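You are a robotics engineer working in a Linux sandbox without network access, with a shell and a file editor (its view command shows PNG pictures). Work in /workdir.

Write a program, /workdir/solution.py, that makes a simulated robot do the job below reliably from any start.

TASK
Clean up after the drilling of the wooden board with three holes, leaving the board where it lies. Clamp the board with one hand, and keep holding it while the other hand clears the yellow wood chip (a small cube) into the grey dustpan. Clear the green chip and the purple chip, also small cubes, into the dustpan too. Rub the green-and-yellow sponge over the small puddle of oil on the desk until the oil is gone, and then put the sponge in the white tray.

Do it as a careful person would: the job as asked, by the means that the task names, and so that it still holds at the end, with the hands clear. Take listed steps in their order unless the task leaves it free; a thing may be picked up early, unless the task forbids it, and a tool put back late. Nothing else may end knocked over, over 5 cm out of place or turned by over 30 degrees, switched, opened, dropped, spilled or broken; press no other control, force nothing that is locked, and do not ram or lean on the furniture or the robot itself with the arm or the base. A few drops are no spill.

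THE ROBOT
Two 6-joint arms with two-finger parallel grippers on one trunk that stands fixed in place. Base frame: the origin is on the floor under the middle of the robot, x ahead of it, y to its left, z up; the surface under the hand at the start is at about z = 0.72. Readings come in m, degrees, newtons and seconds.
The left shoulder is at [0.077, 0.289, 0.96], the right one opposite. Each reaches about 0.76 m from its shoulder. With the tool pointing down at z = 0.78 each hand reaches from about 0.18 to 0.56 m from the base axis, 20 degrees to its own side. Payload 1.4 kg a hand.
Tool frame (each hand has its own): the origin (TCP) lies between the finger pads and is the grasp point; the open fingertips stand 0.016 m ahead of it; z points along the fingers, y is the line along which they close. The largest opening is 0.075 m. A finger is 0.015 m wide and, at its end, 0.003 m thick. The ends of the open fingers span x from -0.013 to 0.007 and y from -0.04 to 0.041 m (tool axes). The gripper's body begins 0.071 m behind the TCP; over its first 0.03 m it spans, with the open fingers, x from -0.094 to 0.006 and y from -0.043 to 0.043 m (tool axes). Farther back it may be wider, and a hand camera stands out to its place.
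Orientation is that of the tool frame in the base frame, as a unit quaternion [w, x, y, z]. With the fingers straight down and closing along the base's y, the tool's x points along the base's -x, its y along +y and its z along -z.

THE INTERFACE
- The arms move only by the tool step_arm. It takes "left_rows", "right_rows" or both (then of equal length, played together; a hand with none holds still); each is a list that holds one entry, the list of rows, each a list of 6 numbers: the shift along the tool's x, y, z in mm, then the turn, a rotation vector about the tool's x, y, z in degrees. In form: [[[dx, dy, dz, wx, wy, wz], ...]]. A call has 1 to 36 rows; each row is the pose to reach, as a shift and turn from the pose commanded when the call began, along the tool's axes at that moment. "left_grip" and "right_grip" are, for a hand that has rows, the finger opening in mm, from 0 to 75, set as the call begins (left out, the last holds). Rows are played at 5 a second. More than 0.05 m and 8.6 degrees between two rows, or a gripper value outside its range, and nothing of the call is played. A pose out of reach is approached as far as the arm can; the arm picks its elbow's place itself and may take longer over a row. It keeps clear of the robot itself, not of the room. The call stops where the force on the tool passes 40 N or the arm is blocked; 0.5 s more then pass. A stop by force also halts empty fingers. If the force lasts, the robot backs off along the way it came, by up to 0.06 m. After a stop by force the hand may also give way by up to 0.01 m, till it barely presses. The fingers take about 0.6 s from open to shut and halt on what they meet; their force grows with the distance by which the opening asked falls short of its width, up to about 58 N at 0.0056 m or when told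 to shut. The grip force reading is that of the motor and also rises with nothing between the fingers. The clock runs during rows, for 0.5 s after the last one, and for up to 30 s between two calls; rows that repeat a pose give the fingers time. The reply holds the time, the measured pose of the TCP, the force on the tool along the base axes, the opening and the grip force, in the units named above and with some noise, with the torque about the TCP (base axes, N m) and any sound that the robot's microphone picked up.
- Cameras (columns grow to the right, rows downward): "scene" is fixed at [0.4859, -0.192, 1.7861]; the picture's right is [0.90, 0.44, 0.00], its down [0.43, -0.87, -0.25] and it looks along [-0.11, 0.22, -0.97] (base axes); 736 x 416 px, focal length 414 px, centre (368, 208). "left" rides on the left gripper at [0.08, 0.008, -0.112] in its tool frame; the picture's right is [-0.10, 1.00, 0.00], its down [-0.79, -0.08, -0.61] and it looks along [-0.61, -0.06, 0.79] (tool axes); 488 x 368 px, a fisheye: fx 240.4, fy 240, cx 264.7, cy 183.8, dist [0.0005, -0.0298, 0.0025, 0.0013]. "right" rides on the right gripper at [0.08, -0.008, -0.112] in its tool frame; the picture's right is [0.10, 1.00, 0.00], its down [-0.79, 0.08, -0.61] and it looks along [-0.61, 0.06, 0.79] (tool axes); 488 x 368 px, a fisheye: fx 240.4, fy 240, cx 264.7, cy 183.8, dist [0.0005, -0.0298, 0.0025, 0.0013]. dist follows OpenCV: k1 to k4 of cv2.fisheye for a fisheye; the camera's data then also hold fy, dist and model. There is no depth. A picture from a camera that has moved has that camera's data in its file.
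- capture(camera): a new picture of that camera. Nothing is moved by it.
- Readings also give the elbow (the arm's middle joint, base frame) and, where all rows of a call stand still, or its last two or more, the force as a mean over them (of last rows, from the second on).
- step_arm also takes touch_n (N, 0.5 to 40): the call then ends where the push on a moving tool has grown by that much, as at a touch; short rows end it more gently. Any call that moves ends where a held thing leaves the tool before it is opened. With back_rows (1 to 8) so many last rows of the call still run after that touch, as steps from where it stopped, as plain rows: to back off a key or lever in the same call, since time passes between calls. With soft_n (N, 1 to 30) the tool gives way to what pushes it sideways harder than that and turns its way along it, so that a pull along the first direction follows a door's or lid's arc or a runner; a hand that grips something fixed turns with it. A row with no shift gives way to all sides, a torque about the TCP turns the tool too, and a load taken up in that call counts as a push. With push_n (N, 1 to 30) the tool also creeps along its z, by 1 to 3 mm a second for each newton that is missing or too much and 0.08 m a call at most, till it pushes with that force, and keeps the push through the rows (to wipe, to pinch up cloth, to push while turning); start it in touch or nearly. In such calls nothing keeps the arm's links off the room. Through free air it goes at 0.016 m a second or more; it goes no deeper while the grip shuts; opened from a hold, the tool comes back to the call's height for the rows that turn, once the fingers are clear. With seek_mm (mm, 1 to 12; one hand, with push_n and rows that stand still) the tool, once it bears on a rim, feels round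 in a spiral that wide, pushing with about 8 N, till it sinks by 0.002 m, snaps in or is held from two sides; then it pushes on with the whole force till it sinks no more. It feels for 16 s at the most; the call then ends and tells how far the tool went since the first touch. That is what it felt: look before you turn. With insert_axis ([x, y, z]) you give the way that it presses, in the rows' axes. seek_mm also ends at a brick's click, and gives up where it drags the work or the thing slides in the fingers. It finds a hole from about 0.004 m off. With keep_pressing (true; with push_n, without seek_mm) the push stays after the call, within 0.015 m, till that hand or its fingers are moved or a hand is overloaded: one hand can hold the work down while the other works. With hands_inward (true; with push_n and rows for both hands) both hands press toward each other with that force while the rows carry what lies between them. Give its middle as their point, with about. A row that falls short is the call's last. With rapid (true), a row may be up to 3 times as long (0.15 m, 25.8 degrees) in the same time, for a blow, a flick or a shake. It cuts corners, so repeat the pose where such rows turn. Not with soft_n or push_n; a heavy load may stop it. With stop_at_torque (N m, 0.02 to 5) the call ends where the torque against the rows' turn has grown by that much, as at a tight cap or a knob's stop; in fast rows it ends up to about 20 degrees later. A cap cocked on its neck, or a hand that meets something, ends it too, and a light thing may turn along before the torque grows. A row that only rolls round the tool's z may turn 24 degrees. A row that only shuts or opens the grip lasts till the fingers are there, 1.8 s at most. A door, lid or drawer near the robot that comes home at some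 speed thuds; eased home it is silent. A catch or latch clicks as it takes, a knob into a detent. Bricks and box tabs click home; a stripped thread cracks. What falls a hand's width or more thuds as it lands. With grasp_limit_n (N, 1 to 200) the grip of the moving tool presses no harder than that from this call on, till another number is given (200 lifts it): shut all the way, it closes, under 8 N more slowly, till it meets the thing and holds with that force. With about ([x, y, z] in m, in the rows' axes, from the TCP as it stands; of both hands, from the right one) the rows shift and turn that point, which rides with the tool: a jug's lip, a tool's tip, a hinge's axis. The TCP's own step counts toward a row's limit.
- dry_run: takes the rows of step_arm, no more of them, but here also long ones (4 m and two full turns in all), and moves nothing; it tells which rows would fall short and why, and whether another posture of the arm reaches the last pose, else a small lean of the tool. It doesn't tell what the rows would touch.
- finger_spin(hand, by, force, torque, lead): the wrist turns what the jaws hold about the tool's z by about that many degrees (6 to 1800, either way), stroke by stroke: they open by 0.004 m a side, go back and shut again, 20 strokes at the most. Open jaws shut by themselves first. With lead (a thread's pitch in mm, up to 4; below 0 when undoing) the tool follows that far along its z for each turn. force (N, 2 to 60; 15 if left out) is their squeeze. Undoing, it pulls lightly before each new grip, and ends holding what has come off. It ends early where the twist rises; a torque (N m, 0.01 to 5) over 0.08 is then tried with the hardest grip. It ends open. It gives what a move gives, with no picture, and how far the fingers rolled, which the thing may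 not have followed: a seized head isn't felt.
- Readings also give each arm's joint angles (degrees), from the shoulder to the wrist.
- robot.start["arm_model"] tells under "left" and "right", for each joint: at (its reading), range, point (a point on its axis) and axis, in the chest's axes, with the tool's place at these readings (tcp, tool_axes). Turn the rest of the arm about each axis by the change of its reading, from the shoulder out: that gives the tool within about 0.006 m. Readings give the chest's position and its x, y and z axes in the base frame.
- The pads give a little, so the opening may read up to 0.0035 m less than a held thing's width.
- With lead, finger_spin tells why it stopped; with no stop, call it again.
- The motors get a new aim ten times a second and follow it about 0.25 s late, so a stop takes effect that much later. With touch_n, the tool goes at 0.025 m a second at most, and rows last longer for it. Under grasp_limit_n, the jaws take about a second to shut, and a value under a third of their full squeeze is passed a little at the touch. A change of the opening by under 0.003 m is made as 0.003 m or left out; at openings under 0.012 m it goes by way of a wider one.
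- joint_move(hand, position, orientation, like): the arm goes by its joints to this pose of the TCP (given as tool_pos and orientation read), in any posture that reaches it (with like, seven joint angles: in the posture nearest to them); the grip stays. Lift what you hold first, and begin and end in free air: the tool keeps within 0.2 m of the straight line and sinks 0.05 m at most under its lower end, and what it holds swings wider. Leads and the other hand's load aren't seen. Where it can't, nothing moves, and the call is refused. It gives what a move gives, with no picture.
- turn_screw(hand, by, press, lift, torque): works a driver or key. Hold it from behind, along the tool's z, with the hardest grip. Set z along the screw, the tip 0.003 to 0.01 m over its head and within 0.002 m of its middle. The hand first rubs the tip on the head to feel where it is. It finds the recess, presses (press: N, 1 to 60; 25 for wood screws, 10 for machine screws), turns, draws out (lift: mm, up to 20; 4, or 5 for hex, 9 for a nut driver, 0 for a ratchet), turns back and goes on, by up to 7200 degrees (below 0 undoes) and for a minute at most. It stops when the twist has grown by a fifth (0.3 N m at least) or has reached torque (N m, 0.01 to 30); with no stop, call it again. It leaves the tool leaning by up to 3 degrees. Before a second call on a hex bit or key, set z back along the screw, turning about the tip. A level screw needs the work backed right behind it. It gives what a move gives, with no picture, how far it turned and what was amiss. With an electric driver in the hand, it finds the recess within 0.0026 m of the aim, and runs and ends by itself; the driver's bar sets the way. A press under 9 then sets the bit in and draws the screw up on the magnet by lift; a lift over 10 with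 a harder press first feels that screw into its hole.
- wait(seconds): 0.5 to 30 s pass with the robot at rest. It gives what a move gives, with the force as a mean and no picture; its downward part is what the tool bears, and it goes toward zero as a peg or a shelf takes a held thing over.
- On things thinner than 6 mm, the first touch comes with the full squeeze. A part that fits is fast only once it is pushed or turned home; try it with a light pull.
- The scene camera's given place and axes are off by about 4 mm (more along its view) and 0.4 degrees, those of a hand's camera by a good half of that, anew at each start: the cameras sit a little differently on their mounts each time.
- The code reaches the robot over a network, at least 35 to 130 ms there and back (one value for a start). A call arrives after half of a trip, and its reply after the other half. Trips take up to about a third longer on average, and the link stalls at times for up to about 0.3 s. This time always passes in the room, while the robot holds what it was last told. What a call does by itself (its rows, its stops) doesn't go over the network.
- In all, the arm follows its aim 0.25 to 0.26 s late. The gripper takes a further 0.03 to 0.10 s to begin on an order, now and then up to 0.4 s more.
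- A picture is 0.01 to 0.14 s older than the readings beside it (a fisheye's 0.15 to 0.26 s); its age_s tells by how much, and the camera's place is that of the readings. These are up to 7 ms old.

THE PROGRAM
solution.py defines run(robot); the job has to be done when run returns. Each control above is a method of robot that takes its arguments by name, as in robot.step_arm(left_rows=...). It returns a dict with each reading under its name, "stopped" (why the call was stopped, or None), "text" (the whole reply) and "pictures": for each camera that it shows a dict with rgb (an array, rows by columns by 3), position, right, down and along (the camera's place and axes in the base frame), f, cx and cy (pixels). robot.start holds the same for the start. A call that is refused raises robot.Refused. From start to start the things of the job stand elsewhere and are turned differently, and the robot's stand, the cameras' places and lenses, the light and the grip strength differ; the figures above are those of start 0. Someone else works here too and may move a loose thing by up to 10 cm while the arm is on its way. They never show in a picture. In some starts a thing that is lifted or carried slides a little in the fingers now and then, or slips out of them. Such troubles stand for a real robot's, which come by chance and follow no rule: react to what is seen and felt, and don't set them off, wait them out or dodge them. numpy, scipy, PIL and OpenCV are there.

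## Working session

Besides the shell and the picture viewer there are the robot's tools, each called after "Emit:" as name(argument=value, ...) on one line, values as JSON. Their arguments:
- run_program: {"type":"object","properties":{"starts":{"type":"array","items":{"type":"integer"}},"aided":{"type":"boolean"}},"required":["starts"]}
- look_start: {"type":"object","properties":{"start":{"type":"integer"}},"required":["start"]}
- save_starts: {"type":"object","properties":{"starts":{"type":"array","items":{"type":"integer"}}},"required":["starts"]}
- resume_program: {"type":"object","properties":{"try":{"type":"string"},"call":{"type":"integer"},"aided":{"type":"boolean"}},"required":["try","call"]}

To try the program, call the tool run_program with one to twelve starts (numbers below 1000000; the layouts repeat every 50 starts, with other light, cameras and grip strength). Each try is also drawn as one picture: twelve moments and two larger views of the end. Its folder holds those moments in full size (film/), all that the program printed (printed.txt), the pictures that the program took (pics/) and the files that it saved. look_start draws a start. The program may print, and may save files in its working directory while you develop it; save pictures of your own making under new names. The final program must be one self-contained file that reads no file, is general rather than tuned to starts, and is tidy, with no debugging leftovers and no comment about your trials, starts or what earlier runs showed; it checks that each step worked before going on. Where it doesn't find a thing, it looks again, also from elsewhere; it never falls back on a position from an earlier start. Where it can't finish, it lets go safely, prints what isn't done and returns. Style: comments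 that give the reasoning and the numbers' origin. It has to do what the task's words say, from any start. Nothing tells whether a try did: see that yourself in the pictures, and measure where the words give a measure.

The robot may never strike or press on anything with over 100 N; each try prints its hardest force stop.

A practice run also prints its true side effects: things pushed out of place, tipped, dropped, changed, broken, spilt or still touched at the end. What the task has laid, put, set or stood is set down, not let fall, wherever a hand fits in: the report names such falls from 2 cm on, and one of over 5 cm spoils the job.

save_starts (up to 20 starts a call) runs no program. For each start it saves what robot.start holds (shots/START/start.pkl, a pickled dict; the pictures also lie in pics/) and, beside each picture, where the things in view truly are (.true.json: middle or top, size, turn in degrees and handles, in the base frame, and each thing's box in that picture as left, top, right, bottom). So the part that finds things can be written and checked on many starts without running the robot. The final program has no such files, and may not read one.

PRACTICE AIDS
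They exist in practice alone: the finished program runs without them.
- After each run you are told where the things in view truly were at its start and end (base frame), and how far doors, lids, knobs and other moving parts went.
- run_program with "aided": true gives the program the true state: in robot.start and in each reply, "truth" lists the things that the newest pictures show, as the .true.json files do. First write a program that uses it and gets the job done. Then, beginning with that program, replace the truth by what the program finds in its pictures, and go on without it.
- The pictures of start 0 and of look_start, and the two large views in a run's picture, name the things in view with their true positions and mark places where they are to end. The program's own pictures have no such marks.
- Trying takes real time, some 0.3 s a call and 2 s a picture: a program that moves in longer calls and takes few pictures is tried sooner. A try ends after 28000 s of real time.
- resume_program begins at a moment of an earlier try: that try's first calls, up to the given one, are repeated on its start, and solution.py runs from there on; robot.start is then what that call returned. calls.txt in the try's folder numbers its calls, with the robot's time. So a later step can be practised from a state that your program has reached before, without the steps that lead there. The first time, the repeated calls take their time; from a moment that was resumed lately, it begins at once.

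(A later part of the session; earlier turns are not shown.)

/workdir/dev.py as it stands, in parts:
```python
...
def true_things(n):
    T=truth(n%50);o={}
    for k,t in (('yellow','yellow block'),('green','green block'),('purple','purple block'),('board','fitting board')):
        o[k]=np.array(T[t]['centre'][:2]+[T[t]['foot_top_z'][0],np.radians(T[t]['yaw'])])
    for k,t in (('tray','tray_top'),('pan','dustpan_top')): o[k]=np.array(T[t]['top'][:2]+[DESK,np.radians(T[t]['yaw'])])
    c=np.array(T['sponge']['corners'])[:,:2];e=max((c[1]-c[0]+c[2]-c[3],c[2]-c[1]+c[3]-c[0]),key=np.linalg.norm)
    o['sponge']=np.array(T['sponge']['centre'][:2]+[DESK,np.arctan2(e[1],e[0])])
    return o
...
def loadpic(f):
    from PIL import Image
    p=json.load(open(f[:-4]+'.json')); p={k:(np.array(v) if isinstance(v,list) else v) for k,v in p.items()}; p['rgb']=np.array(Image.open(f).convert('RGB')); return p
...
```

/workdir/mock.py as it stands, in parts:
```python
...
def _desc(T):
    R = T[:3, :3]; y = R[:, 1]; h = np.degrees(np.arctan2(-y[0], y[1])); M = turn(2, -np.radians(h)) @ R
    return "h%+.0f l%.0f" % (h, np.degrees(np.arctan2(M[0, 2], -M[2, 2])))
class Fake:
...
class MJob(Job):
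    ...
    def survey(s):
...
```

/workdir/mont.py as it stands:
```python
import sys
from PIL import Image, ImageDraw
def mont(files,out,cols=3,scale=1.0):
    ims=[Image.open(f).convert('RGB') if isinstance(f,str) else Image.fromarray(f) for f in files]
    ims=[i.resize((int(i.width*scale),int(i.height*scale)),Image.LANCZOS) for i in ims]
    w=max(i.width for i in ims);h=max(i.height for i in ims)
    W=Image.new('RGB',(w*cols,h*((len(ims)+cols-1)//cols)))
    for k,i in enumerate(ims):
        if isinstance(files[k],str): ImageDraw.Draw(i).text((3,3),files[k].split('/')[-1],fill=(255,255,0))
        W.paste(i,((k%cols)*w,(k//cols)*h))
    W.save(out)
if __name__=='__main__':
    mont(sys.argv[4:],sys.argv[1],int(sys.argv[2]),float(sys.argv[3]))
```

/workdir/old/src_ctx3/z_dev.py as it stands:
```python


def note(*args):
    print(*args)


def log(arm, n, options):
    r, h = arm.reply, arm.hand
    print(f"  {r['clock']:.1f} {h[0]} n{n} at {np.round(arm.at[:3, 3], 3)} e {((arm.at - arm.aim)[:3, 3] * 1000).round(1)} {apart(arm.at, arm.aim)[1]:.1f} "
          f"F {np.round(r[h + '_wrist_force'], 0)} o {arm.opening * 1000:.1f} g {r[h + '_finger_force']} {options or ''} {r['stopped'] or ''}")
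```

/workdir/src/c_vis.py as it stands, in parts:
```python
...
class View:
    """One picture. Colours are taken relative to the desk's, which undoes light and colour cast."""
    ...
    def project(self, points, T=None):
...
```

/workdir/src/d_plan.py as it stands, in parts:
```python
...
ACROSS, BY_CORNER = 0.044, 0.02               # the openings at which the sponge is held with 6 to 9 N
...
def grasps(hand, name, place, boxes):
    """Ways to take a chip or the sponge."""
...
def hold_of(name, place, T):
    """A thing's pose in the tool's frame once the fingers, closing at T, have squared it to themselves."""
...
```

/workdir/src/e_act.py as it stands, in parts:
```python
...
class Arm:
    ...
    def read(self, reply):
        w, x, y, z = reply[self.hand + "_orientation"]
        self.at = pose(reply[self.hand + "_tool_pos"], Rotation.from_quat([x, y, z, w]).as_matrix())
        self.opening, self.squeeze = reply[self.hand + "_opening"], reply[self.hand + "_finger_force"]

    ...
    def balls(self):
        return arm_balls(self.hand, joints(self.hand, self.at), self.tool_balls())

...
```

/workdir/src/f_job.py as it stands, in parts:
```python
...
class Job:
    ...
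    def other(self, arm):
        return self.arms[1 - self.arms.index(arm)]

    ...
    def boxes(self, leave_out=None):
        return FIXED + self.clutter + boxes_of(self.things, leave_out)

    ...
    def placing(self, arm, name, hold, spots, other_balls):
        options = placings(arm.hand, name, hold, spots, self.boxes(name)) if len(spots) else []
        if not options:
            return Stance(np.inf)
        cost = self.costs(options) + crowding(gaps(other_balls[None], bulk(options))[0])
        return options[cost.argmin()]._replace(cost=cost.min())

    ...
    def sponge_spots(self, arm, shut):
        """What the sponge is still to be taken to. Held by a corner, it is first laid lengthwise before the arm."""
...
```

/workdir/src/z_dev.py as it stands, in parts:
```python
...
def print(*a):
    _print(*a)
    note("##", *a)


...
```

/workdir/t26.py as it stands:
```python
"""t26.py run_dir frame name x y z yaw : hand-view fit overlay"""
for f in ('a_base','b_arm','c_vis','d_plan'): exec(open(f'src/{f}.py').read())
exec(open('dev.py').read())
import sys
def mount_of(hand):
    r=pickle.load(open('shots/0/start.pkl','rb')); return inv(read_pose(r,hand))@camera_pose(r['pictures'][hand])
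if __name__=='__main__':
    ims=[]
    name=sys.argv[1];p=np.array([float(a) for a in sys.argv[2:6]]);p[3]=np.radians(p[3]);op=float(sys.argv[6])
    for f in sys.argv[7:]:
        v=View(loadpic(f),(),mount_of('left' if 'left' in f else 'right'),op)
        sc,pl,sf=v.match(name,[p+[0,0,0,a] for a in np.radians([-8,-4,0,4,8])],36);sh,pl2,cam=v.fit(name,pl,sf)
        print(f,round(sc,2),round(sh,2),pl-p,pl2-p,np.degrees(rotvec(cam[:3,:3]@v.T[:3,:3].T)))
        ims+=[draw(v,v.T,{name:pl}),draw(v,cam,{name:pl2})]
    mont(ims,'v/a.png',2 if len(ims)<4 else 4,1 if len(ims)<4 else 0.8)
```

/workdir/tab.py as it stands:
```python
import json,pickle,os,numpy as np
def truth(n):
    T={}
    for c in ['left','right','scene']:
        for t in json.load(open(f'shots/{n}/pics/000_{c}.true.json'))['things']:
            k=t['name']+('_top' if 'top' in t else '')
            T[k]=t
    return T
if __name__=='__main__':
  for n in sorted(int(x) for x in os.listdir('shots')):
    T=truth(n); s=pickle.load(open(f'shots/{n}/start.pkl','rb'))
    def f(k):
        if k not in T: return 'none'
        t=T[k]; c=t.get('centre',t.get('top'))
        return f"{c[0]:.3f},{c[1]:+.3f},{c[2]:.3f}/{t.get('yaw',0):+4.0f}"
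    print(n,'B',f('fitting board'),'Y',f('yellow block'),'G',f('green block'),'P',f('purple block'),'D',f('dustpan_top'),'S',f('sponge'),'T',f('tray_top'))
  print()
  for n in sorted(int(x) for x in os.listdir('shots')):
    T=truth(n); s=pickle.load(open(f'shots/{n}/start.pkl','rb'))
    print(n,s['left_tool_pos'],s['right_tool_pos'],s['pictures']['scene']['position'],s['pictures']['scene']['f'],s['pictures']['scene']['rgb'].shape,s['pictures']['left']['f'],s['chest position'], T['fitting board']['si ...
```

```bash
cd /workdir && cat src/z_dev.py; cat mock.py; ls runs | tail -20
```

```text
# ---- DEV ONLY: logging wrappers
import time as _time
_LOG = open("log.txt", "w", buffering=1)
_print = print


def note(*a):
    _print(*a, file=_LOG)


def print(*a):
    _print(*a)
    note("##", *a)


def _pl(p):
    return "(%.3f %.3f %.3f %.0f)" % (*p[:3], np.degrees(p[3]))


def _desc(T):
    R = T[:3, :3]; y = R[:, 1]; h = np.degrees(np.arctan2(-y[0], y[1])); M = turn(2, -np.radians(h)) @ R
    return "%s h%+.0f l%.0f c%.0f" % (T[:3, 3].round(3), h, np.degrees(np.arctan2(M[0, 2], -M[2, 2])), np.degrees(np.arcsin(y[2])))


class _Robot:
    def __init__(self, robot):
        self.r, self.start, self.Refused, self.n, self.last = robot, robot.start, robot.Refused, 0, robot.start

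    def __getattr__(self, name):
        def call(**k):
            self.n += 1
            out = getattr(self.r, name)(**k)
            if name != "capture":
                self.last = out
            else:
                note(f"  [{self.n}] capture {k['camera']}")
            return out
        return call


def _wrap(cls, name, after=None, before=None):
    f = getattr(cls, name)

    def g(self, *a, **k):
        if before:
            before(self, *a, **k)
        t = _time.process_time()
        out = f(self, *a, **k)
        self._dt = _time.process_time() - t
        if after:
            after(self, out, *a, **k)
        return out
    setattr(cls, name, g)


def _line(arm, n, e, out, o=()):
    r, h = arm.robot.last, arm.hand
    note(f"  [{arm.robot.n}] {r['clock']:.1f} {h[0]} n{n} at {np.round(arm.at[:3, 3], 3)} {e} "
         f"F {np.round(r[h + '_wrist_force'], 0)} o {arm.opening * 1000:.1f} g {arm.squeeze} {[k for k in o if k != 'insert_axis'] or ''} {(out or '')[:60]}")
    if "out of reach" in r["text"] or out and "left the tool" not in out:
        note("TEXT", " | ".join(l for l in r["text"].split("\n") if "reach" in l or "stop" in l or h + "_joint" in l or "sound" in l)[:400])
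    for l in r["text"].split("\n"):
        if "sound" in l or "heard" in l:
            note("SOUND", l)


def _play(arm, out, poses, opening):
    _line(arm, len(poses), f"e {((arm.at - poses[-1])[:3, 3] * 1000).round(1)} {apart(arm.at, poses[-1])[1]:.1f}", out)


def _step(arm, out, rows, opening=None, **o):
    if o:
        _line(arm, len(rows), "", out, o)


def _find(view, out, name, things, expected=None):
    if view.tool is not None:
        if out is None:
            note("sight", name, "NONE", getattr(view, "_share", None))
        elif expected is not None:
            d = out[0] - expected; per = SYMMETRY[name]
            note("sight", name, (d[:3] * 1000).round(1), "%.1f" % ((np.degrees(d[3]) + per / 2) % per - per / 2), "dz %.1f" % ((out[1] @ inv(view.T) @ view.tool - view.tool)[2, 3] * 1000),
                 "tilt", np.degrees(rotvec(out[1][:3, :3] @ view.T[:3, :3].T)).round(1)[:2], "share %.2f" % view._share)


_wrap(Arm, "play", _play)
_wrap(Arm, "step", _step)
_wrap(View, "fit", lambda v, out, *a: setattr(v, "_share", out[0]))
_wrap(View, "find", _find)
_wrap(Job, "survey", lambda j, out: note("survey", " ".join(k[:3] + _pl(v) for k, v in j.things.items()), "unseen", set(THINGS) - set(out), "oil", j.puddle, "clutter", len(j.clutter)))
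_wrap(Job, "plan", lambda j, out, arm, name, *a: note("plan", arm.hand, name, "%.1f" % out[0], "%.1fs" % j._dt, out[1] and ("pick %.1f %s" % (out[1].cost, _desc(out[1].T))),
      out[2] and "partner %.1f %s gap %.0f" % (out[2].cost, _desc(out[2].T), 1000 * gaps(out[1].balls[None], out[2].balls[None])[0, 0])))
_route = route


def route(*a):
    t = _time.process_time()
    out = _route(*a)
    if len(a) == 7 and (out is None or _time.process_time() - t > 1):
        note("route", a[0], a[6], out and len(out), "%.1fs" % (_time.process_time() - t))
    return out


_wrap(Job, "approach", lambda j, out, arm, name, st: note("arrived", name))
_wrap(Job, "put", None, lambda j, arm, spots: note("put", arm.hand, arm.load))
_wrap(Job, "oil_left", lambda j, out, *a: note("oil", len(out[0]), "area %.0f" % (out[1] * 1e6), len(out[0]) and ((out[0].min(0) - j.puddle).round(3), (out[0].max(0) - j.puddle).round(3))))


def run(robot):
    Job(_Robot(robot)).run()
"""Kinematic dry run of the job's logic on the saved layouts."""
import sys,os,io
for f in ('a_base','b_arm','c_vis','d_plan','e_act','f_job'): exec(open(f'src/{f}.py').read())
exec(open('dev.py').read())
def _desc(T):
    R = T[:3, :3]; y = R[:, 1]; h = np.degrees(np.arctan2(-y[0], y[1])); M = turn(2, -np.radians(h)) @ R
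    return "h%+.0f l%.0f" % (h, np.degrees(np.arctan2(M[0, 2], -M[2, 2])))
class Fake:
    class Refused(Exception): pass
    def __init__(s,n):
        s.start=pickle.load(open(f'shots/{n}/start.pkl','rb'));s.T={h:read_pose(s.start,h) for h in SIDE};s.A=dict(s.T);s.o={h:.075 for h in SIDE};s.g={h:0 for h in SIDE};s.t=0;s.calls=0
    def reply(s):
        r={'stopped':None}
        for h in SIDE:
            x,y,z,w=Rotation.from_matrix(s.T[h][:3,:3]).as_quat();r.update({h+'_tool_pos':s.T[h][:3,3],h+'_orientation':[w,x,y,z],h+'_opening':s.o[h],h+'_finger_force':s.g[h]})
        return r
    def wait(s,seconds): return s.reply()
    def capture(s,camera): return {'pictures':s.start['pictures']}
    def step_arm(s,**k):
        s.calls+=1
        for h in SIDE:
            if h+'_rows' in k:
                rows=np.array(k[h+'_rows'][0]);P=s.A[h]@pose(rows[:,:3]/1000,Rotation.from_rotvec(np.radians(rows[:,3:])).as_matrix());s.t+=len(P)/5+.5
                for A,B in zip([s.A[h]]+list(P),P):
                    d,a=apart(A,B)
                    if d>.05 or a>8.6: raise s.Refused(f'row {d} {a}')
                if slack(joints(h,P)).min()<-2: s.notes.append(f'reach{slack(joints(h,P)).min():.0f}')
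                q=joints(h,s.T[h])
                for B,a in zip(P,joints(h,P)): d=friction(h,B);q=np.clip(q,a-d,a+d)
                s.A[h]=P[-1];s.T[h]=frames(h,q)[3]
                if h+'_grip' in k:
                    g=k[h+'_grip']/1000;s.o[h]=g if g else .03;s.g[h]=10 if k.get('grasp_limit_n',200)<100 else 0
        return s.reply()
class MJob(Job):
    def spot(s,view,name):
        if name=='oil':
            if not Job.spot(s,view,name): s.puddle=apply(placed(s.truth["tray"]*[1,1,1,0]),[0,.2,0])[:2]
            return True
        if name not in s.things: s.things[name]=s.truth[name]
        return True
    def survey(s):
        out=Job.survey(s)
        if not hasattr(s,'first'):
            s.first=View(s.robot.start['pictures']['scene'],s.b0);th=dict(s.things)
            for k in th:
                f=s.first.find(k,th,th[k])
                if f: th[k]=f[0]
            s.cl=s.first.clutter(th);s.puddle=None;keep=s.things;s.things=th;s.spot(s.first,'oil');s.things=keep
        s.scene,s.clutter=s.first,s.cl
        if CLEAN: s.scene.bare=lambda th,v=s.scene:View.bare(v,th)
        return out
    def sight(s,arm,name,T,again=False,needed=True): return T
    def put(s,arm,spots):
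        nm=arm.load;Job.put(s,arm,spots)
        if s.things[nm][2]==DESK: s.robot.notes.append(f"@{s.things[nm][:2].round(2)}")
    def oil_left(s,arm,stance):
        s.travel(arm,s.beside(arm,stance));s.n=getattr(s,'n',0)+1
        return (np.array([s.puddle]),.001) if s.n==1 else (np.zeros((0,2)),0)
    def plan(s,arm,name,goals,partners=None):
        t=time.time();o=Job.plan(s,arm,name,goals,partners)
        if partners is not None or name!='yellow': s.robot.notes.append(f"{arm.hand[0]}:{name[:3]} {o[0]:.1f}"+(f" {_desc(o[1].T)}" if o[0]>3 and o[1] else '')+(f" gap{1000*gaps(o[1].balls[None],o[2].balls[None])[0,0]:.0f}" if partners and o[1] else '')+(f' {time.time()-t:.0f}s' if time.time()-t>8 else ''))
        return o
CLEAN=False
_route=route
def route(*a):
    t=time.time();o=_route(*a)
    if len(a)==7 and (o is None or time.time()-t>3): r.notes.append(f"route{a[6][0]}{'!' if o is None else ''} {time.time()-t:.0f}s")
    return o
if __name__=='__main__':
  _p=print
  for n in [int(a) for a in sys.argv[1:]] or range(50):
    r=Fake(n);r.notes=[];j=MJob(r);j.truth=true_things(n);j.b0=np.vstack([a.balls() for a in j.arms]);t=time.time()
    print=lambda *a:r.notes.append(' '.join(map(str,a))[:70])
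    j.run()
    _p(n,' | '.join(r.notes).replace('The job is done.','ok'),j.set_down or '',f'{time.time()-t:.0f}s',flush=True)
015_start4
015_start8
016_start0
017_start12
017_start2
017_start22
017_start3
017_start30
017_start8
018_start0
019_start0
020_start22
020_start3
020_start30
021_start12
021_start13
021_start22
021_start30
021_start35
021_start8
```

```bash
cd /workdir && cat runs/021_start30/log.txt | grep -v "^  \[" | cut -c1-260 | head -90; grep -c . runs/021_*/log.txt; grep -h "TEXT\|SOUND" runs/021_*/log.txt | cut -c1-300
```

```text
survey boa(0.530 -0.053 0.720 2) pan(0.678 0.303 0.720 176) tra(0.462 -0.276 0.720 108) spo(0.632 -0.283 0.720 96) yel(0.532 -0.122 0.746 49) gre(0.368 0.016 0.720 61) pur(0.687 -0.094 0.720 51) unseen set() oil None clutter 4
plan left yellow inf 1.6s None None
plan right yellow 17.4 2.1s pick 0.7 [ 0.526 -0.129  0.768] h+49 l40 c0 partner 0.2 [0.552 0.02  0.751] h-88 l45 c0 gap 57
sight board [ -2.8 -15.3   0. ] 0.9 dz -5.1 tilt [2.4 0.3] share 0.89
sight board [0.9 2.2 0. ] 0.1 dz -2.6 tilt [-0.2  0.4] share 0.79
arrived board
plan right yellow 18.5 1.0s pick 0.8 [ 0.529 -0.119  0.772] h-41 l10 c0 partner 0.0 [0.547 0.009 0.753] h-86 l47 c0 gap 55
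sight yellow [ -1.6 -18.3   0. ] -1.7 dz 5.4 tilt [ 1.2 -0.3] share 0.98
sight yellow [1.5 3.  0. ] -1.7 dz 0.5 tilt [ 1.6 -1.2] share 1.00
arrived yellow
put right yellow
sight yellow [-2.3 -3.8  0. ] 3.4 dz 7.7 tilt [ 1.5 -1. ] share 1.00
survey boa(0.530 -0.053 0.720 2) pan(0.678 0.303 0.720 176) tra(0.462 -0.276 0.720 108) spo(0.632 -0.283 0.720 96) gre(0.368 0.016 0.720 61) pur(0.687 -0.094 0.720 50) yel(0.356 -0.101 0.720 -54) unseen {'board'} oil None clutter 4
plan left yellow 2.5 1.9s pick 1.6 [ 0.35  -0.104  0.739] h+21 l35 c0 partner 0.6 [ 0.534 -0.148  0.751] h+92 l40 c0 gap 53
sight board [-1.5 -9.   0. ] -1.6 dz 9.2 tilt [ 3.3 -3.3] share 0.99
sight board [ 1.4 -0.3  0. ] -0.1 dz -0.6 tilt [ 0.  -1.6] share 1.00
arrived board
plan left yellow 2.8 0.2s pick 1.6 [ 0.361 -0.095  0.745] h-129 l25 c0 partner 0.0 [ 0.532 -0.158  0.74 ] h+90 l37 c5 gap 55
sight yellow [ -5.9 -19.8   0. ] -0.5 dz -4.4 tilt [1.3 0.3] share 1.00
sight yellow [-0.9  1.2  0. ] -0.1 dz -0.7 tilt [ 0.3 -0.1] share 1.00
arrived yellow
put left yellow
sight pan [ -4.3 -11.9   0. ] 2.3 dz -1.2 tilt [1.7 2.7] share 0.85
sight yellow [ -3.2 -15.3   0. ] 2.2 dz -3.5 tilt [ 1.4 -0.4] share 1.00
survey boa(0.530 -0.053 0.720 2) pan(0.678 0.303 0.720 176) tra(0.462 -0.276 0.720 108) spo(0.633 -0.284 0.720 96) gre(0.368 0.016 0.720 61) pur(0.687 -0.094 0.720 50) yel(0.656 0.304 0.725 -10) unseen {'board', 'tray'} oil None clutter 4
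plan left green 0.9 0.3s pick 0.6 [0.373 0.024 0.743] h-119 l35 c0 partner 0.0 [ 0.271 -0.47   0.984] h-20 l1 c-0 gap 353
sight green [ -4.5 -20.    0. ] 2.9 dz -3.5 tilt [-0.   0.7] share 1.00
sight green [-0.7  1.2  0. ] 0.2 dz -0.0 tilt [0.5 0.1] share 1.00
arrived green
put left green
sight pan [ -5.1 -16.9   0. ] 0.5 dz 2.1 tilt [1. 3.] share 0.81
sight green [  1.1 -22.7   0. ] -1.0 dz -2.2 tilt [1.2 0.1] share 0.75
survey boa(0.528 -0.053 0.720 3) pan(0.678 0.303 0.720 176) tra(0.462 -0.276 0.720 108) spo(0.632 -0.283 0.720 96) pur(0.687 -0.094 0.720 50) yel(0.656 0.304 0.725 -10) gre(0.653 0.234 0.725 -3) unseen set() oil None clutter 4
plan left purple inf 0.0s None None
plan right purple 3.8 0.2s pick 2.2 [ 0.678 -0.1    0.741] h+35 l45 c0 partner 0.0 [0.269 0.471 0.981] h+20 l1 c0 gap 496
sight purple [  6.7 -11.9   0. ] -1.8 dz 16.4 tilt [-0.3 -3.1] share 1.00
sight purple [4.5 2.6 0. ] 0.4 dz -1.3 tilt [ 0.4 -1.2] share 1.00
arrived purple
put right purple
sight purple [-1.4 -1.8  0. ] -0.2 dz 16.3 tilt [ 0.8 -1.7] share 1.00
survey boa(0.528 -0.053 0.720 3) pan(0.678 0.303 0.720 176) tra(0.462 -0.276 0.720 108) spo(0.632 -0.283 0.720 96) yel(0.656 0.304 0.725 -10) gre(0.653 0.234 0.725 -3) pur(0.380 0.111 0.720 60) unseen set() oil None clutter 4
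plan left purple 0.9 0.2s pick 0.6 [0.385 0.119 0.743] h-120 l35 c0 partner 0.0 [ 0.27  -0.467  0.984] h-20 l-0 c-0 gap 438
sight purple [ -2.6 -18.2   0. ] 3.5 dz -0.6 tilt [-0.5  0.2] share 1.00
sight purple [0.2 2.7 0. ] 0.9 dz -0.6 tilt [0.4 0.7] share 1.00
arrived purple
put left purple
sight pan [ -1.1 -10.8   0. ] 2.2 dz -2.0 tilt [1.4 2.8] share 0.84
sight purple [  4.6 -16.6   0. ] 1.7 dz -2.9 tilt [ 1.  -0.1] share 0.90
survey boa(0.528 -0.053 0.720 3) pan(0.678 0.303 0.720 176) tra(0.462 -0.276 0.720 108) spo(0.632 -0.283 0.720 96) yel(0.656 0.304 0.725 -9) gre(0.653 0.234 0.725 -3) pur(0.665 0.369 0.725 0) unseen set() oil None clutter 4
survey boa(0.528 -0.053 0.720 3) pan(0.678 0.303 0.720 176) tra(0.462 -0.276 0.720 108) spo(0.632 -0.283 0.720 96) yel(0.656 0.304 0.725 -8) gre(0.653 0.234 0.725 -3) pur(0.666 0.369 0.725 0) unseen set() oil None clutter 4
plan right sponge 6.3 0.1s pick 4.0 [ 0.613 -0.254  0.744] h-39 l35 c0 partner 0.0 [0.267 0.472 0.978] h+20 l-1 c1 gap 513
plan left sponge inf 0.0s None None
sight sponge [ -3.3 -10.4   0. ] -2.4 dz 6.9 tilt [ 0.3 -1.7] share 0.82
sight sponge [ 2.  -1.7  0. ] 0.1 dz 0.3 tilt [ 0.4 -0. ] share 0.78
arrived sponge
put right sponge
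sight sponge [ -5.9 -13.7   0. ] -5.7 dz -0.3 tilt [1.9 2.7] share 0.73
survey boa(0.528 -0.053 0.720 3) pan(0.678 0.303 0.720 176) tra(0.462 -0.276 0.720 108) yel(0.656 0.304 0.725 -10) gre(0.653 0.234 0.725 -3) pur(0.665 0.369 0.725 -0) spo(0.413 0.183 0.720 -118) unseen set() oil [ 0.40955812 -0.10626316] clutter 4
plan right sponge 15.6 0.2s pick 4.0 [0.384 0.164 0.744] h+17 l35 c0 partner 0.0 [0.268 0.472 0.978] h+20 l-0 c1 gap 204
plan left sponge 16.2 0.4s pick 4.0 [0.384 0.164 0.744] h+17 l35 c0 partner 0.0 [ 0.271 -0.47   0.98 ] h-20 l0 c-0 gap 427
sight sponge [  3.5 -26.4   0. ] -3.0 dz 3.4 tilt [ 3.1 -1.1] share 1.00
sight sponge [ 1.4 -0.5  0. ] -0.4 dz 0.5 tilt [0.2 0.4] share 0.80
arrived sponge
put right sponge
sight sponge [ 5.1 -3.6  0. ] 2.9 dz 2.4 tilt [ 1.9 -2.9] share 1.00
survey boa(0.528 -0.053 0.720 3) pan(0.678 0.303 0.720 176) tra(0.462 -0.276 0.720 108) yel(0.656 0.304 0.725 -9) gre(0.652 0.234 0.725 -3) pur(0.665 0.369 0.725 0) spo(0.607 -0.230 0.720 187) unseen set() oil [ 0.40955812 -0.10626316] clutter 4
plan right sponge 26.4 0.2s pick 4.1 [ 0.577 -0.22   0.744] h-38 l25 c0 partner 0.0 [0.268 0.472 0.978] h+20 l-0 c1 gap 510
plan left sponge inf 0.0s None None
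sight sponge [ -3.5 -11.3   0. ] -3.9 dz 3.3 tilt [ 2.  -3.5] share 1.00
sight sponge [ 1.2 -0.   0. ] -0.0 dz -0.5 tilt [0.7 0.4] share 1.00
arrived sponge
put right sponge
sight sponge [7.  3.3 0. ] 2.5 dz 1.1 tilt [ 3.5 -1. ] share 1.00
survey boa(0.528 -0.053 0.720 3) pan(0.678 0.303 0.720 176) tra(0.462 -0.276 0.720 108) yel(0.656 0.304 0.725 -9) gre(0.653 0.234 0.725 -3) pur(0.666 0.369 0.725 0) spo(0.422 0.181 0.720 -114) unseen set() oil [ 0.40955812 -0.10626316] clutter 4
## Setback: the sponge can't be taken across its width
survey boa(0.528 -0.053 0.720 3) pan(0.678 0.303 0.720 176) tra(0.462 -0.276 0.720 108) yel(0.656 0.304 0.725 -9) gre(0.653 0.234 0.725 -3) pur(0.666 0.369 0.725 0) spo(0.422 0.181 0.720 -114) unseen set() oil [ 0.40955812 -0.10626316] clutter 4
plan right sponge inf 0.1s None None
plan left sponge inf 0.3s None None
## Setback: no hand has a way to take the sponge to the tray
survey boa(0.528 -0.053 0.720 3) pan(0.678 0.303 0.720 176) tra(0.462 -0.276 0.720 108) yel(0.656 0.304 0.725 -9) gre(0.653 0.234 0.725 -4) pur(0.665 0.369 0.725 0) spo(0.422 0.181 0.720 -114) unseen set() oil [ 0.40955812 -0.10626316] clutter 4
plan right sponge inf 0.1s None None
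plan left sponge inf 0.4s None None
## Setback: no hand has a way to take the sponge to the tray
survey boa(0.528 -0.053 0.720 3) pan(0.678 0.303 0.720 176) tra(0.462 -0.276 0.720 108) yel(0.656 0.304 0.725 -10) gre(0.653 0.234 0.725 -3) pur(0.666 0.369 0.725 -0) spo(0.422 0.181 0.720 -114) unseen set() oil [ 0.40955812 -0.10626316] clutter 4
plan right sponge inf 0.1s None None
plan left sponge inf 0.4s None None
## Setback: no hand has a way to take the sponge to the tray
survey boa(0.528 -0.053 0.720 3) pan(0.678 0.303 0.720 176) tra(0.462 -0.276 0.720 108) yel(0.656 0.304 0.725 -10) gre(0.653 0.234 0.725 -4) pur(0.665 0.369 0.725 -0) spo(0.422 0.181 0.720 -114) unseen set() oil [ 0.40955812 -0.10626316] clutter 4
plan right sponge inf 0.1s None None
plan left sponge inf 0.4s None None
runs/021_start12/log.txt:173
runs/021_start13/log.txt:170
runs/021_start22/log.txt:212
runs/021_start30/log.txt:388
runs/021_start35/log.txt:218
runs/021_start8/log.txt:139
```

View /workdir/runs/021_start30/film.png

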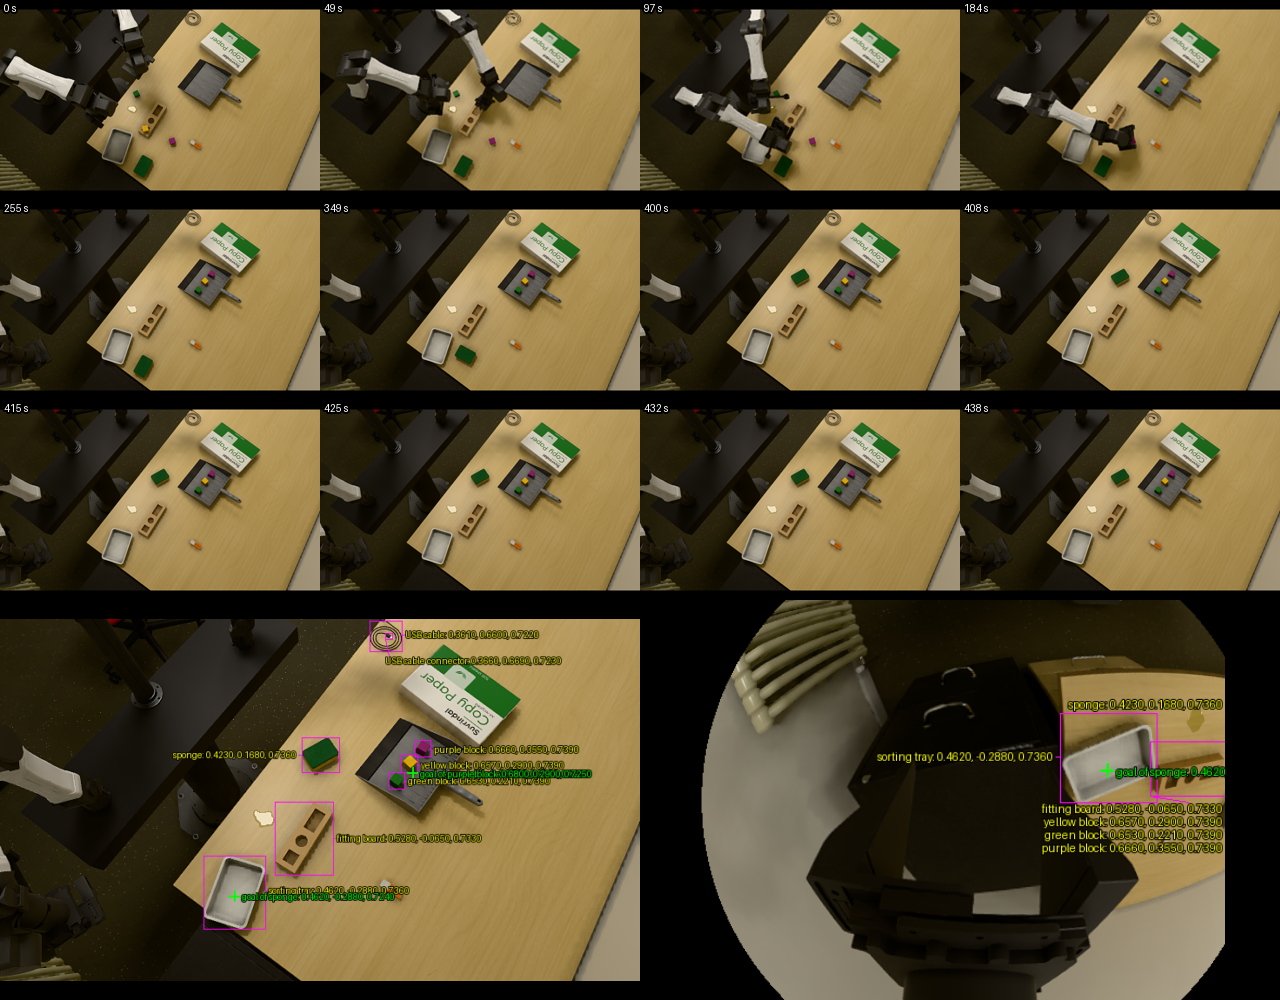

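```bash
cd /workdir && cat dev.py; cat > t38.py <<'EOF'
import sys
sys.argv=['x']
exec(open('mock.py').read().split("if __name__")[0])
r=Fake(30);r.notes=[];j=MJob(r);j.truth=true_things(30);j.b0=np.vstack([a.balls() for a in j.arms])
j.survey()
print(j.things,j.puddle,j.clutter)
j.puddle=np.array([0.4096,-0.1063])
for sp in ([0.607,-0.23,.72,np.radians(187)],[0.422,0.181,.72,np.radians(-114)]):
  j.things['sponge']=np.array(sp)
  for arm in j.arms:
    picks=grasps(arm.hand,'sponge',j.things['sponge'],j.boxes('sponge'))
    for p in picks:
        if p.shut==ACROSS:
            hold=hold_of('sponge',j.things['sponge'],p.T)
            puts=[j.placing(arm,'sponge',hold,s,j.other(arm).balls()) for s in j.sponge_spots(arm,p.shut)]
            print(arm.hand,_desc(p.T),'%.1f'%p.cost,[('%.1f'%x.cost, x.T is not None and _desc(x.T)) for x in puts])
EOF
python t38.py
```

```text
import pickle,glob,json,time
from tab import truth
from mont import mont
np.set_printoptions(precision=3,suppress=True,linewidth=170)
def true_things(n):
    T=truth(n%50);o={}
    for k,t in (('yellow','yellow block'),('green','green block'),('purple','purple block'),('board','fitting board')):
        o[k]=np.array(T[t]['centre'][:2]+[T[t]['foot_top_z'][0],np.radians(T[t]['yaw'])])
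    for k,t in (('tray','tray_top'),('pan','dustpan_top')): o[k]=np.array(T[t]['top'][:2]+[DESK,np.radians(T[t]['yaw'])])
    c=np.array(T['sponge']['corners'])[:,:2];e=max((c[1]-c[0]+c[2]-c[3],c[2]-c[1]+c[3]-c[0]),key=np.linalg.norm)
    o['sponge']=np.array(T['sponge']['centre'][:2]+[DESK,np.arctan2(e[1],e[0])])
    return o
def draw(view,T,things,s=1):
    im=cv2.resize(view.rgb,None,fx=s,fy=s,interpolation=cv2.INTER_CUBIC)
    for n,p in things.items():
        E,_=outline(n,p,T[:3,3])
        for a,b in E:
            P=a+np.linspace(0,1,max(2,int(np.linalg.norm(b-a)/0.005)))[:,None]*(b-a)
            for u in view.project(apply(placed(p),P),T): cv2.circle(im,tuple(int(round(v)) for v in (u+0.5)*s-0.5),0 if s<2 else 1,(255,0,0),-1)
    return im
def loadpic(f):
    from PIL import Image
    p=json.load(open(f[:-4]+'.json')); p={k:(np.array(v) if isinstance(v,list) else v) for k,v in p.items()}; p['rgb']=np.array(Image.open(f).convert('RGB')); return p
def read_pose(r,hand):
    w,x,y,z=r[hand+'_orientation']; return pose(r[hand+'_tool_pos'],Rotation.from_quat([x,y,z,w]).as_matrix())
{'board': array([ 0.531, -0.065,  0.72 ,  0.035]), 'pan': array([0.68 , 0.29 , 0.72 , 3.072]), 'tray': array([ 0.462, -0.288,  0.72 ,  1.868]), 'sponge': array([ 0.633, -0.295,  0.72 ,  1.666]), 'yellow': array([ 0.534, -0.135,  0.746,  0.82 ]), 'green': array([0.369, 0.004, 0.72 , 1.082]), 'purple': array([ 0.687, -0.106,  0.72 , -2.251])} [ 0.462 -0.088] [(0.8148629069328308, -0.03658636659383774, np.float64(0.07733181479166329), 0.015704883262515068, 0.009983387775719166, 0.7399667755514383), (0.7836935520172119, -0.036252547055482864, np.float64(0.5419676629010114), 0.01058156881481409, 0.011719578877091408, 0.7411631376296282), (0.4010343849658966, -0.06693050265312195, np.float64(0.5942124919017499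), 0.017782028764486313, 0.012990285642445087, 0.7459805712848901), (0.6690016984939575, 0.6175369024276733, np.float64(1.3985605111937114), 0.12032410502433777, 0.15995323657989502, 0.78)]
right h+7 l25 0.0 [('inf', False), ('1.3', 'h-73 l25')]
right h+7 l30 0.1 [('inf', False), ('1.3', 'h-73 l30')]
right h+7 l20 0.1 [('inf', False), ('1.2', 'h-73 l20')]
right h+7 l35 0.1 [('inf', False), ('1.3', 'h-73 l27')]
right h+7 l40 0.2 [('inf', False), ('1.3', 'h-73 l32')]
right h+7 l45 0.4 [('inf', False), ('1.3', 'h-73 l37')]
right h+7 l50 0.7 [('inf', False), ('1.3', 'h-73 l42')]
right h+7 l15 3.0 [('inf', False), ('1.1', 'h-73 l15')]
left h-114 l20 0.0 [('inf', False), ('inf', False)]
left h+66 l20 0.0 [('inf', False), ('inf', False)]
left h+66 l15 0.0 [('inf', False), ('inf', False)]
left h-114 l15 0.0 [('inf', False), ('inf', False)]
left h+66 l25 0.0 [('inf', False), ('inf', False)]
left h-114 l25 0.0 [('inf', False), ('inf', False)]
left h+66 l10 0.1 [('inf', False), ('inf', False)]
left h-114 l10 0.1 [('inf', False), ('inf', False)]
left h+66 l30 0.1 [('inf', False), ('inf', False)]
left h+66 l5 0.1 [('inf', False), ('inf', False)]
left h-114 l5 0.1 [('inf', False), ('inf', False)]
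left h+66 l35 0.1 [('inf', False), ('inf', False)]
left h-114 l30 0.2 [('inf', False), ('inf', False)]
left h+66 l0 0.2 [('inf', False), ('inf', False)]
left h+66 l40 0.2 [('inf', False), ('4.3', 'h-65 l55')]
left h-114 l0 0.2 [('inf', False), ('inf', False)]
left h-114 l35 0.8 [('inf', False), ('inf', False)]
left h+66 l45 1.5 [('inf', False), ('5.1', 'h-73 l60')]
left h-114 l40 1.8 [('inf', False), ('4.3', 'h-65 l55')]
left h+66 l50 4.3 [('inf', False), ('4.1', 'h-65 l58')]
right h+66 l35 0.1 [('inf', False), ('1.3', 'h-73 l27')]
right h+66 l40 0.3 [('inf', False), ('1.3', 'h-73 l32')]
right h+66 l30 0.6 [('inf', False), ('1.3', 'h-73 l30')]
right h+66 l45 3.5 [('inf', False), ('1.3', 'h-73 l37')]
```

```bash
cd /workdir && ls runs/021_start30/pics | head -8; cat t31.py; cat > t39.py <<'EOF'
for f in ('a_base','b_arm','c_vis','d_plan','e_act','f_job'): exec(open(f'src/{f}.py').read())
exec(open('dev.py').read())
import glob
f=sorted(glob.glob('runs/021_start30/pics/*scene.png'))[1]
p=loadpic(f);v=View(p)
u=v.project([0.401,-0.067,.72]).astype(int)
crop=p['rgb'][u[1]-30:u[1]+30,u[0]-40:u[0]+40]
cv2.imwrite('v/c.png',cv2.resize(crop[...,::-1],None,fx=10,fy=10,interpolation=cv2.INTER_NEAREST))
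for nm in ('light','red','blue','tint'):
    print(nm);print(getattr(v,nm)[u[1]-12:u[1]+13:3,u[0]-15:u[0]+16:3].round(2))
print(p['rgb'][u[1],u[0]],p['rgb'][u[1]+20,u[0]-15])
EOF
python t39.py
```

```text
000_left.json
000_left.png
000_right.json
000_right.png
000_scene.json
000_scene.png
004_scene.json
004_scene.png
"""oil regression on the start pictures"""
exec(open('t26.py').read().split("if __name__")[0])
print(list(truth(0)))
out=[]
for n in range(50):
    r=pickle.load(open(f'shots/{n}/start.pkl','rb'));tr=true_things(n)
    v=View(r['pictures']['scene'],np.vstack([arm_balls(h,joints(h,read_pose(r,h)),hand_balls(h,0.075)) for h in SIDE]))
    s=f"{n}: S"+",".join("%.0f"%(cv2.contourArea(p)*1e6) for p in v.oil(tr))
    for h in SIDE:
        w=View(r['pictures'][h],arm_balls(OTHER[h],joints(OTHER[h],read_pose(r,OTHER[h])),hand_balls(OTHER[h],0.075)),mount_of(h),0.075)
        s+=" "+h[0]+",".join("%.0f"%(cv2.contourArea(p)*1e6) for p in w.oil(tr))
    out.append(s)
print(*out,sep=' | ')
for f in ('runs/015_start0/pics/128_right.png','runs/015_start8/pics/142_right.png'):
    print([round(cv2.contourArea(p)*1e6) for p in View(loadpic(f),(),mount_of('right'),0.043).oil({})])
light
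[[0.21 0.21 0.22 0.22 0.23 0.22 0.21 0.19 0.18 0.2  0.2 ]
 [0.2  0.22 0.22 0.22 0.23 0.23 0.21 0.21 0.21 0.22 0.19]
 [0.22 0.22 0.13 0.2  0.22 0.2  0.34 0.12 0.22 0.2  0.21]
 [0.21 0.18 0.25 0.48 0.48 0.48 0.48 0.47 0.15 0.2  0.2 ]
 [0.21 0.18 0.37 0.48 0.47 0.47 0.48 0.48 0.16 0.21 0.2 ]
 [0.21 0.21 0.07 0.32 0.45 0.48 0.48 0.48 0.08 0.2  0.19]
 [0.21 0.22 0.2  0.09 0.04 0.18 0.45 0.22 0.11 0.21 0.19]
 [0.22 0.21 0.21 0.21 0.16 0.08 0.06 0.12 0.21 0.19 0.19]
 [0.21 0.21 0.2  0.21 0.23 0.2  0.2  0.21 0.19 0.2  0.19]]
red
[[-0.04 -0.04 -0.04 -0.04 -0.04 -0.04 -0.04 -0.05 -0.04 -0.04 -0.04]
 [-0.04 -0.04 -0.04 -0.04 -0.04 -0.04 -0.04 -0.04 -0.04 -0.04 -0.04]
 [-0.04 -0.04 -0.05 -0.07 -0.08 -0.08 -0.09 -0.06 -0.04 -0.04 -0.04]
 [-0.04 -0.04 -0.09 -0.11 -0.12 -0.12 -0.12 -0.11 -0.05 -0.04 -0.04]
 [-0.04 -0.04 -0.1  -0.12 -0.12 -0.12 -0.12 -0.12 -0.07 -0.04 -0.04]
 [-0.04 -0.05 -0.06 -0.09 -0.11 -0.12 -0.12 -0.11 -0.06 -0.04 -0.03]
 [-0.04 -0.04 -0.04 -0.05 -0.05 -0.08 -0.1  -0.08 -0.04 -0.04 -0.03]
 [-0.04 -0.04 -0.04 -0.04 -0.04 -0.05 -0.04 -0.05 -0.04 -0.04 -0.04]
 [-0.04 -0.03 -0.03 -0.03 -0.04 -0.04 -0.04 -0.04 -0.04 -0.04 -0.04]]
blue
[[ 0.21  0.21  0.21  0.21  0.21  0.22  0.22  0.21  0.22  0.22  0.22]
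 [ 0.21  0.21  0.2   0.21  0.22  0.22  0.21  0.21  0.21  0.22  0.21]
 [ 0.21  0.2   0.12  0.2   0.23  0.23  0.28  0.17  0.21  0.21  0.21]
 [ 0.2   0.16  0.22  0.36  0.36  0.36  0.36  0.34  0.16  0.2   0.2 ]
 [ 0.2   0.14  0.28  0.36  0.36  0.36  0.36  0.36  0.17  0.19  0.2 ]
 [ 0.21  0.18  0.02  0.24  0.32  0.35  0.36  0.35  0.07  0.18  0.2 ]
 [ 0.2   0.21  0.16  0.03 -0.05  0.13  0.31  0.19  0.08  0.2   0.2 ]
 [ 0.2   0.19  0.2   0.19  0.11  0.    0.04  0.09  0.19  0.19  0.19]
 [ 0.2   0.2   0.19  0.2   0.2   0.19  0.19  0.2   0.2   0.2   0.19]]
tint
[[ 0.17  0.16  0.16  0.16  0.16  0.17  0.17  0.15  0.17  0.17  0.16]
 [ 0.16  0.16  0.15  0.16  0.17  0.17  0.15  0.15  0.16  0.17  0.16]
 [ 0.17  0.15  0.07  0.11  0.14  0.14  0.17  0.09  0.16  0.16  0.16]
 [ 0.16  0.11  0.11  0.22  0.22  0.22  0.21  0.21  0.1   0.15  0.16]
 [ 0.15  0.09  0.16  0.22  0.22  0.22  0.22  0.22  0.08  0.14  0.16]
 [ 0.16  0.12 -0.04  0.13  0.19  0.21  0.22  0.21 -0.    0.13  0.16]
 [ 0.16  0.16  0.12 -0.03 -0.12  0.03  0.19  0.09  0.02  0.15  0.16]
 [ 0.15  0.15  0.15  0.15  0.06 -0.05 -0.01  0.03  0.14  0.15  0.15]
 [ 0.15  0.16  0.15  0.16  0.16  0.14  0.15  0.15  0.16  0.15  0.14]]
[241 243 211] [195 181 131]
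```

View /workdir/v/c.png

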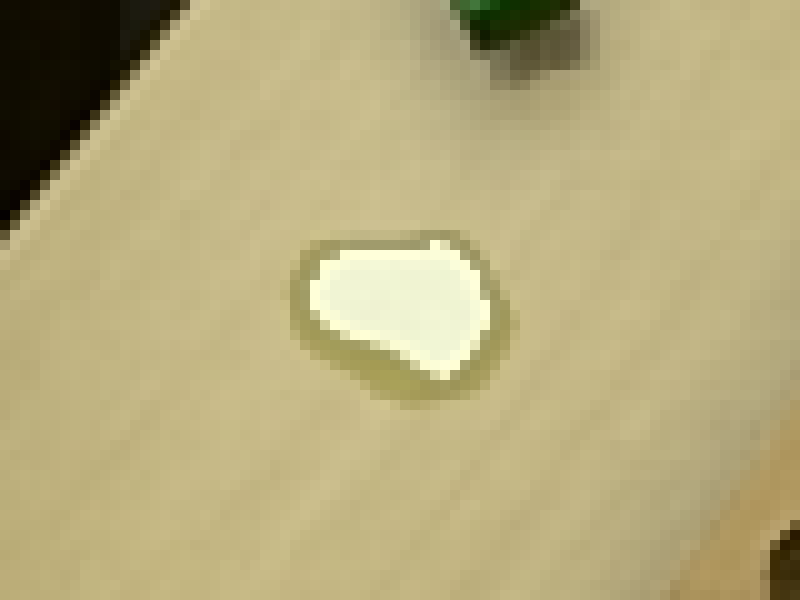

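```bash
cd /workdir && python t31.py 2>&1 | cut -c1-2500; cat t26.py | head -20; grep -h "^survey" runs/02[01]_*/log.txt | awk '{print $(NF-4),$(NF-3),$(NF-2),$(NF-1),$NF}' | sort | uniq -c
```

```text
['fitting board', 'yellow block', 'dustpan_top', 'green block', 'purple block', 'sponge', 'tray_top', 'sorting tray', 'dustpan']
0: S1309,35 l1732 r1700 | 1: S1512,53 l1658 r1808 | 2: S1696,46 l1696 r1726 | 3: S1357 l1548,23 r1748 | 4: S1562 l1567 r1607 | 5: S1405 l1227 r1549,123,23 | 6: S1362 l1865,27 r1812 | 7: S1471 l1687 r1603 | 8: S1370 l1840 r1667,20 | 9: S1902 l2035,83 r1975 | 10: S1607 l1671 r1610 | 11: S1549,150 l1070 r1110 | 12: S1875,87,31 l2234,19 r1961 | 13: S920 l1616,72 r1814 | 14: S1511,34 l1703,353 r1774 | 15: S1963 l2226 r2008,15 | 16: S1647 l1982 r1786 | 17: S1532 l1717,834,31 r1701 | 18: S205,100 l1711 r1727,37,13 | 19: S1416,26,13 l1026 r1587 | 20: S903 l1929 r1753,175 | 21: S1590,93 l1560 r1781,130 | 22: S1712,149,85 l2337 r1756 | 23: S1594 l1606,213 r1739,26 | 24: S1405,555,148,24 l1586,20 r1834 | 25: S1427,485 l702,18 r1807,39,24 | 26: S1845 l1747,272,89,88,46 r1997 | 27: S1424,53 l1566 r1521,66,35 | 28: S1880 l1919,178,89 r2150 | 29: S1575 l1618 r1635,80 | 30: S l1907 r1518,54 | 31: S1540,89 l257 r1831,420 | 32: S1349 l1844 r1622 | 33: S474 l1907 r1629 | 34: S1454 l1558,45 r1682 | 35: S l1826,67 r1679 | 36: S533,15 l1654 r1513,653 | 37: S1580 l1665 r1712 | 38: S1684,351 l1713 r1633,39 | 39: S1434,117 l1697,31,27,14 r1671,48,18 | 40: S1886 l1991 r2094 | 41: S900 l1848,269,60 r1590 | 42: S1473,15 l1538,439 r1721 | 43: S1442 l1319,33 r1666,19 | 44: S1874 l2110 r2096 | 45: S l1615 r1663 | 46: S1726 l1791 r1822 | 47: S980 l1842 r1645 | 48: S1587,152,45,34 l2033,53,12 r1700 | 49: S1274,41 l1651,204,130,46 r1741
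[2211, 448, 281, 13, 10, 3]
[2159, 60, 26, 12, 9, 5, 4, 4, 4, 4]
"""t26.py run_dir frame name x y z yaw : hand-view fit overlay"""
for f in ('a_base','b_arm','c_vis','d_plan'): exec(open(f'src/{f}.py').read())
exec(open('dev.py').read())
import sys
def mount_of(hand):
    r=pickle.load(open('shots/0/start.pkl','rb')); return inv(read_pose(r,hand))@camera_pose(r['pictures'][hand])
if __name__=='__main__':
    ims=[]
    name=sys.argv[1];p=np.array([float(a) for a in sys.argv[2:6]]);p[3]=np.radians(p[3]);op=float(sys.argv[6])
    for f in sys.argv[7:]:
        v=View(loadpic(f),(),mount_of('left' if 'left' in f else 'right'),op)
        sc,pl,sf=v.match(name,[p+[0,0,0,a] for a in np.radians([-8,-4,0,4,8])],36);sh,pl2,cam=v.fit(name,pl,sf)
        print(f,round(sc,2),round(sh,2),pl-p,pl2-p,np.degrees(rotvec(cam[:3,:3]@v.T[:3,:3].T)))
        ims+=[draw(v,v.T,{name:pl}),draw(v,cam,{name:pl2})]
    mont(ims,'v/a.png',2 if len(ims)<4 else 4,1 if len(ims)<4 else 0.8)
      1 'tray'} oil None clutter 4
      7 0.39990908 -0.0831318 ] clutter 3
      5 [ 0.29427192 -0.02924332] clutter 2
      7 [ 0.30683023 -0.13440704] clutter 3
      1 [ 0.30683023 -0.13440704] clutter 4
      6 [ 0.34635597 -0.08303717] clutter 3
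      5 [ 0.35391435 -0.13062844] clutter 3
      1 [ 0.35391435 -0.13062844] clutter 5
     27 [ 0.40955812 -0.10626316] clutter 4
      5 set() oil None clutter 4
      1 {'board'} oil None clutter 4
```

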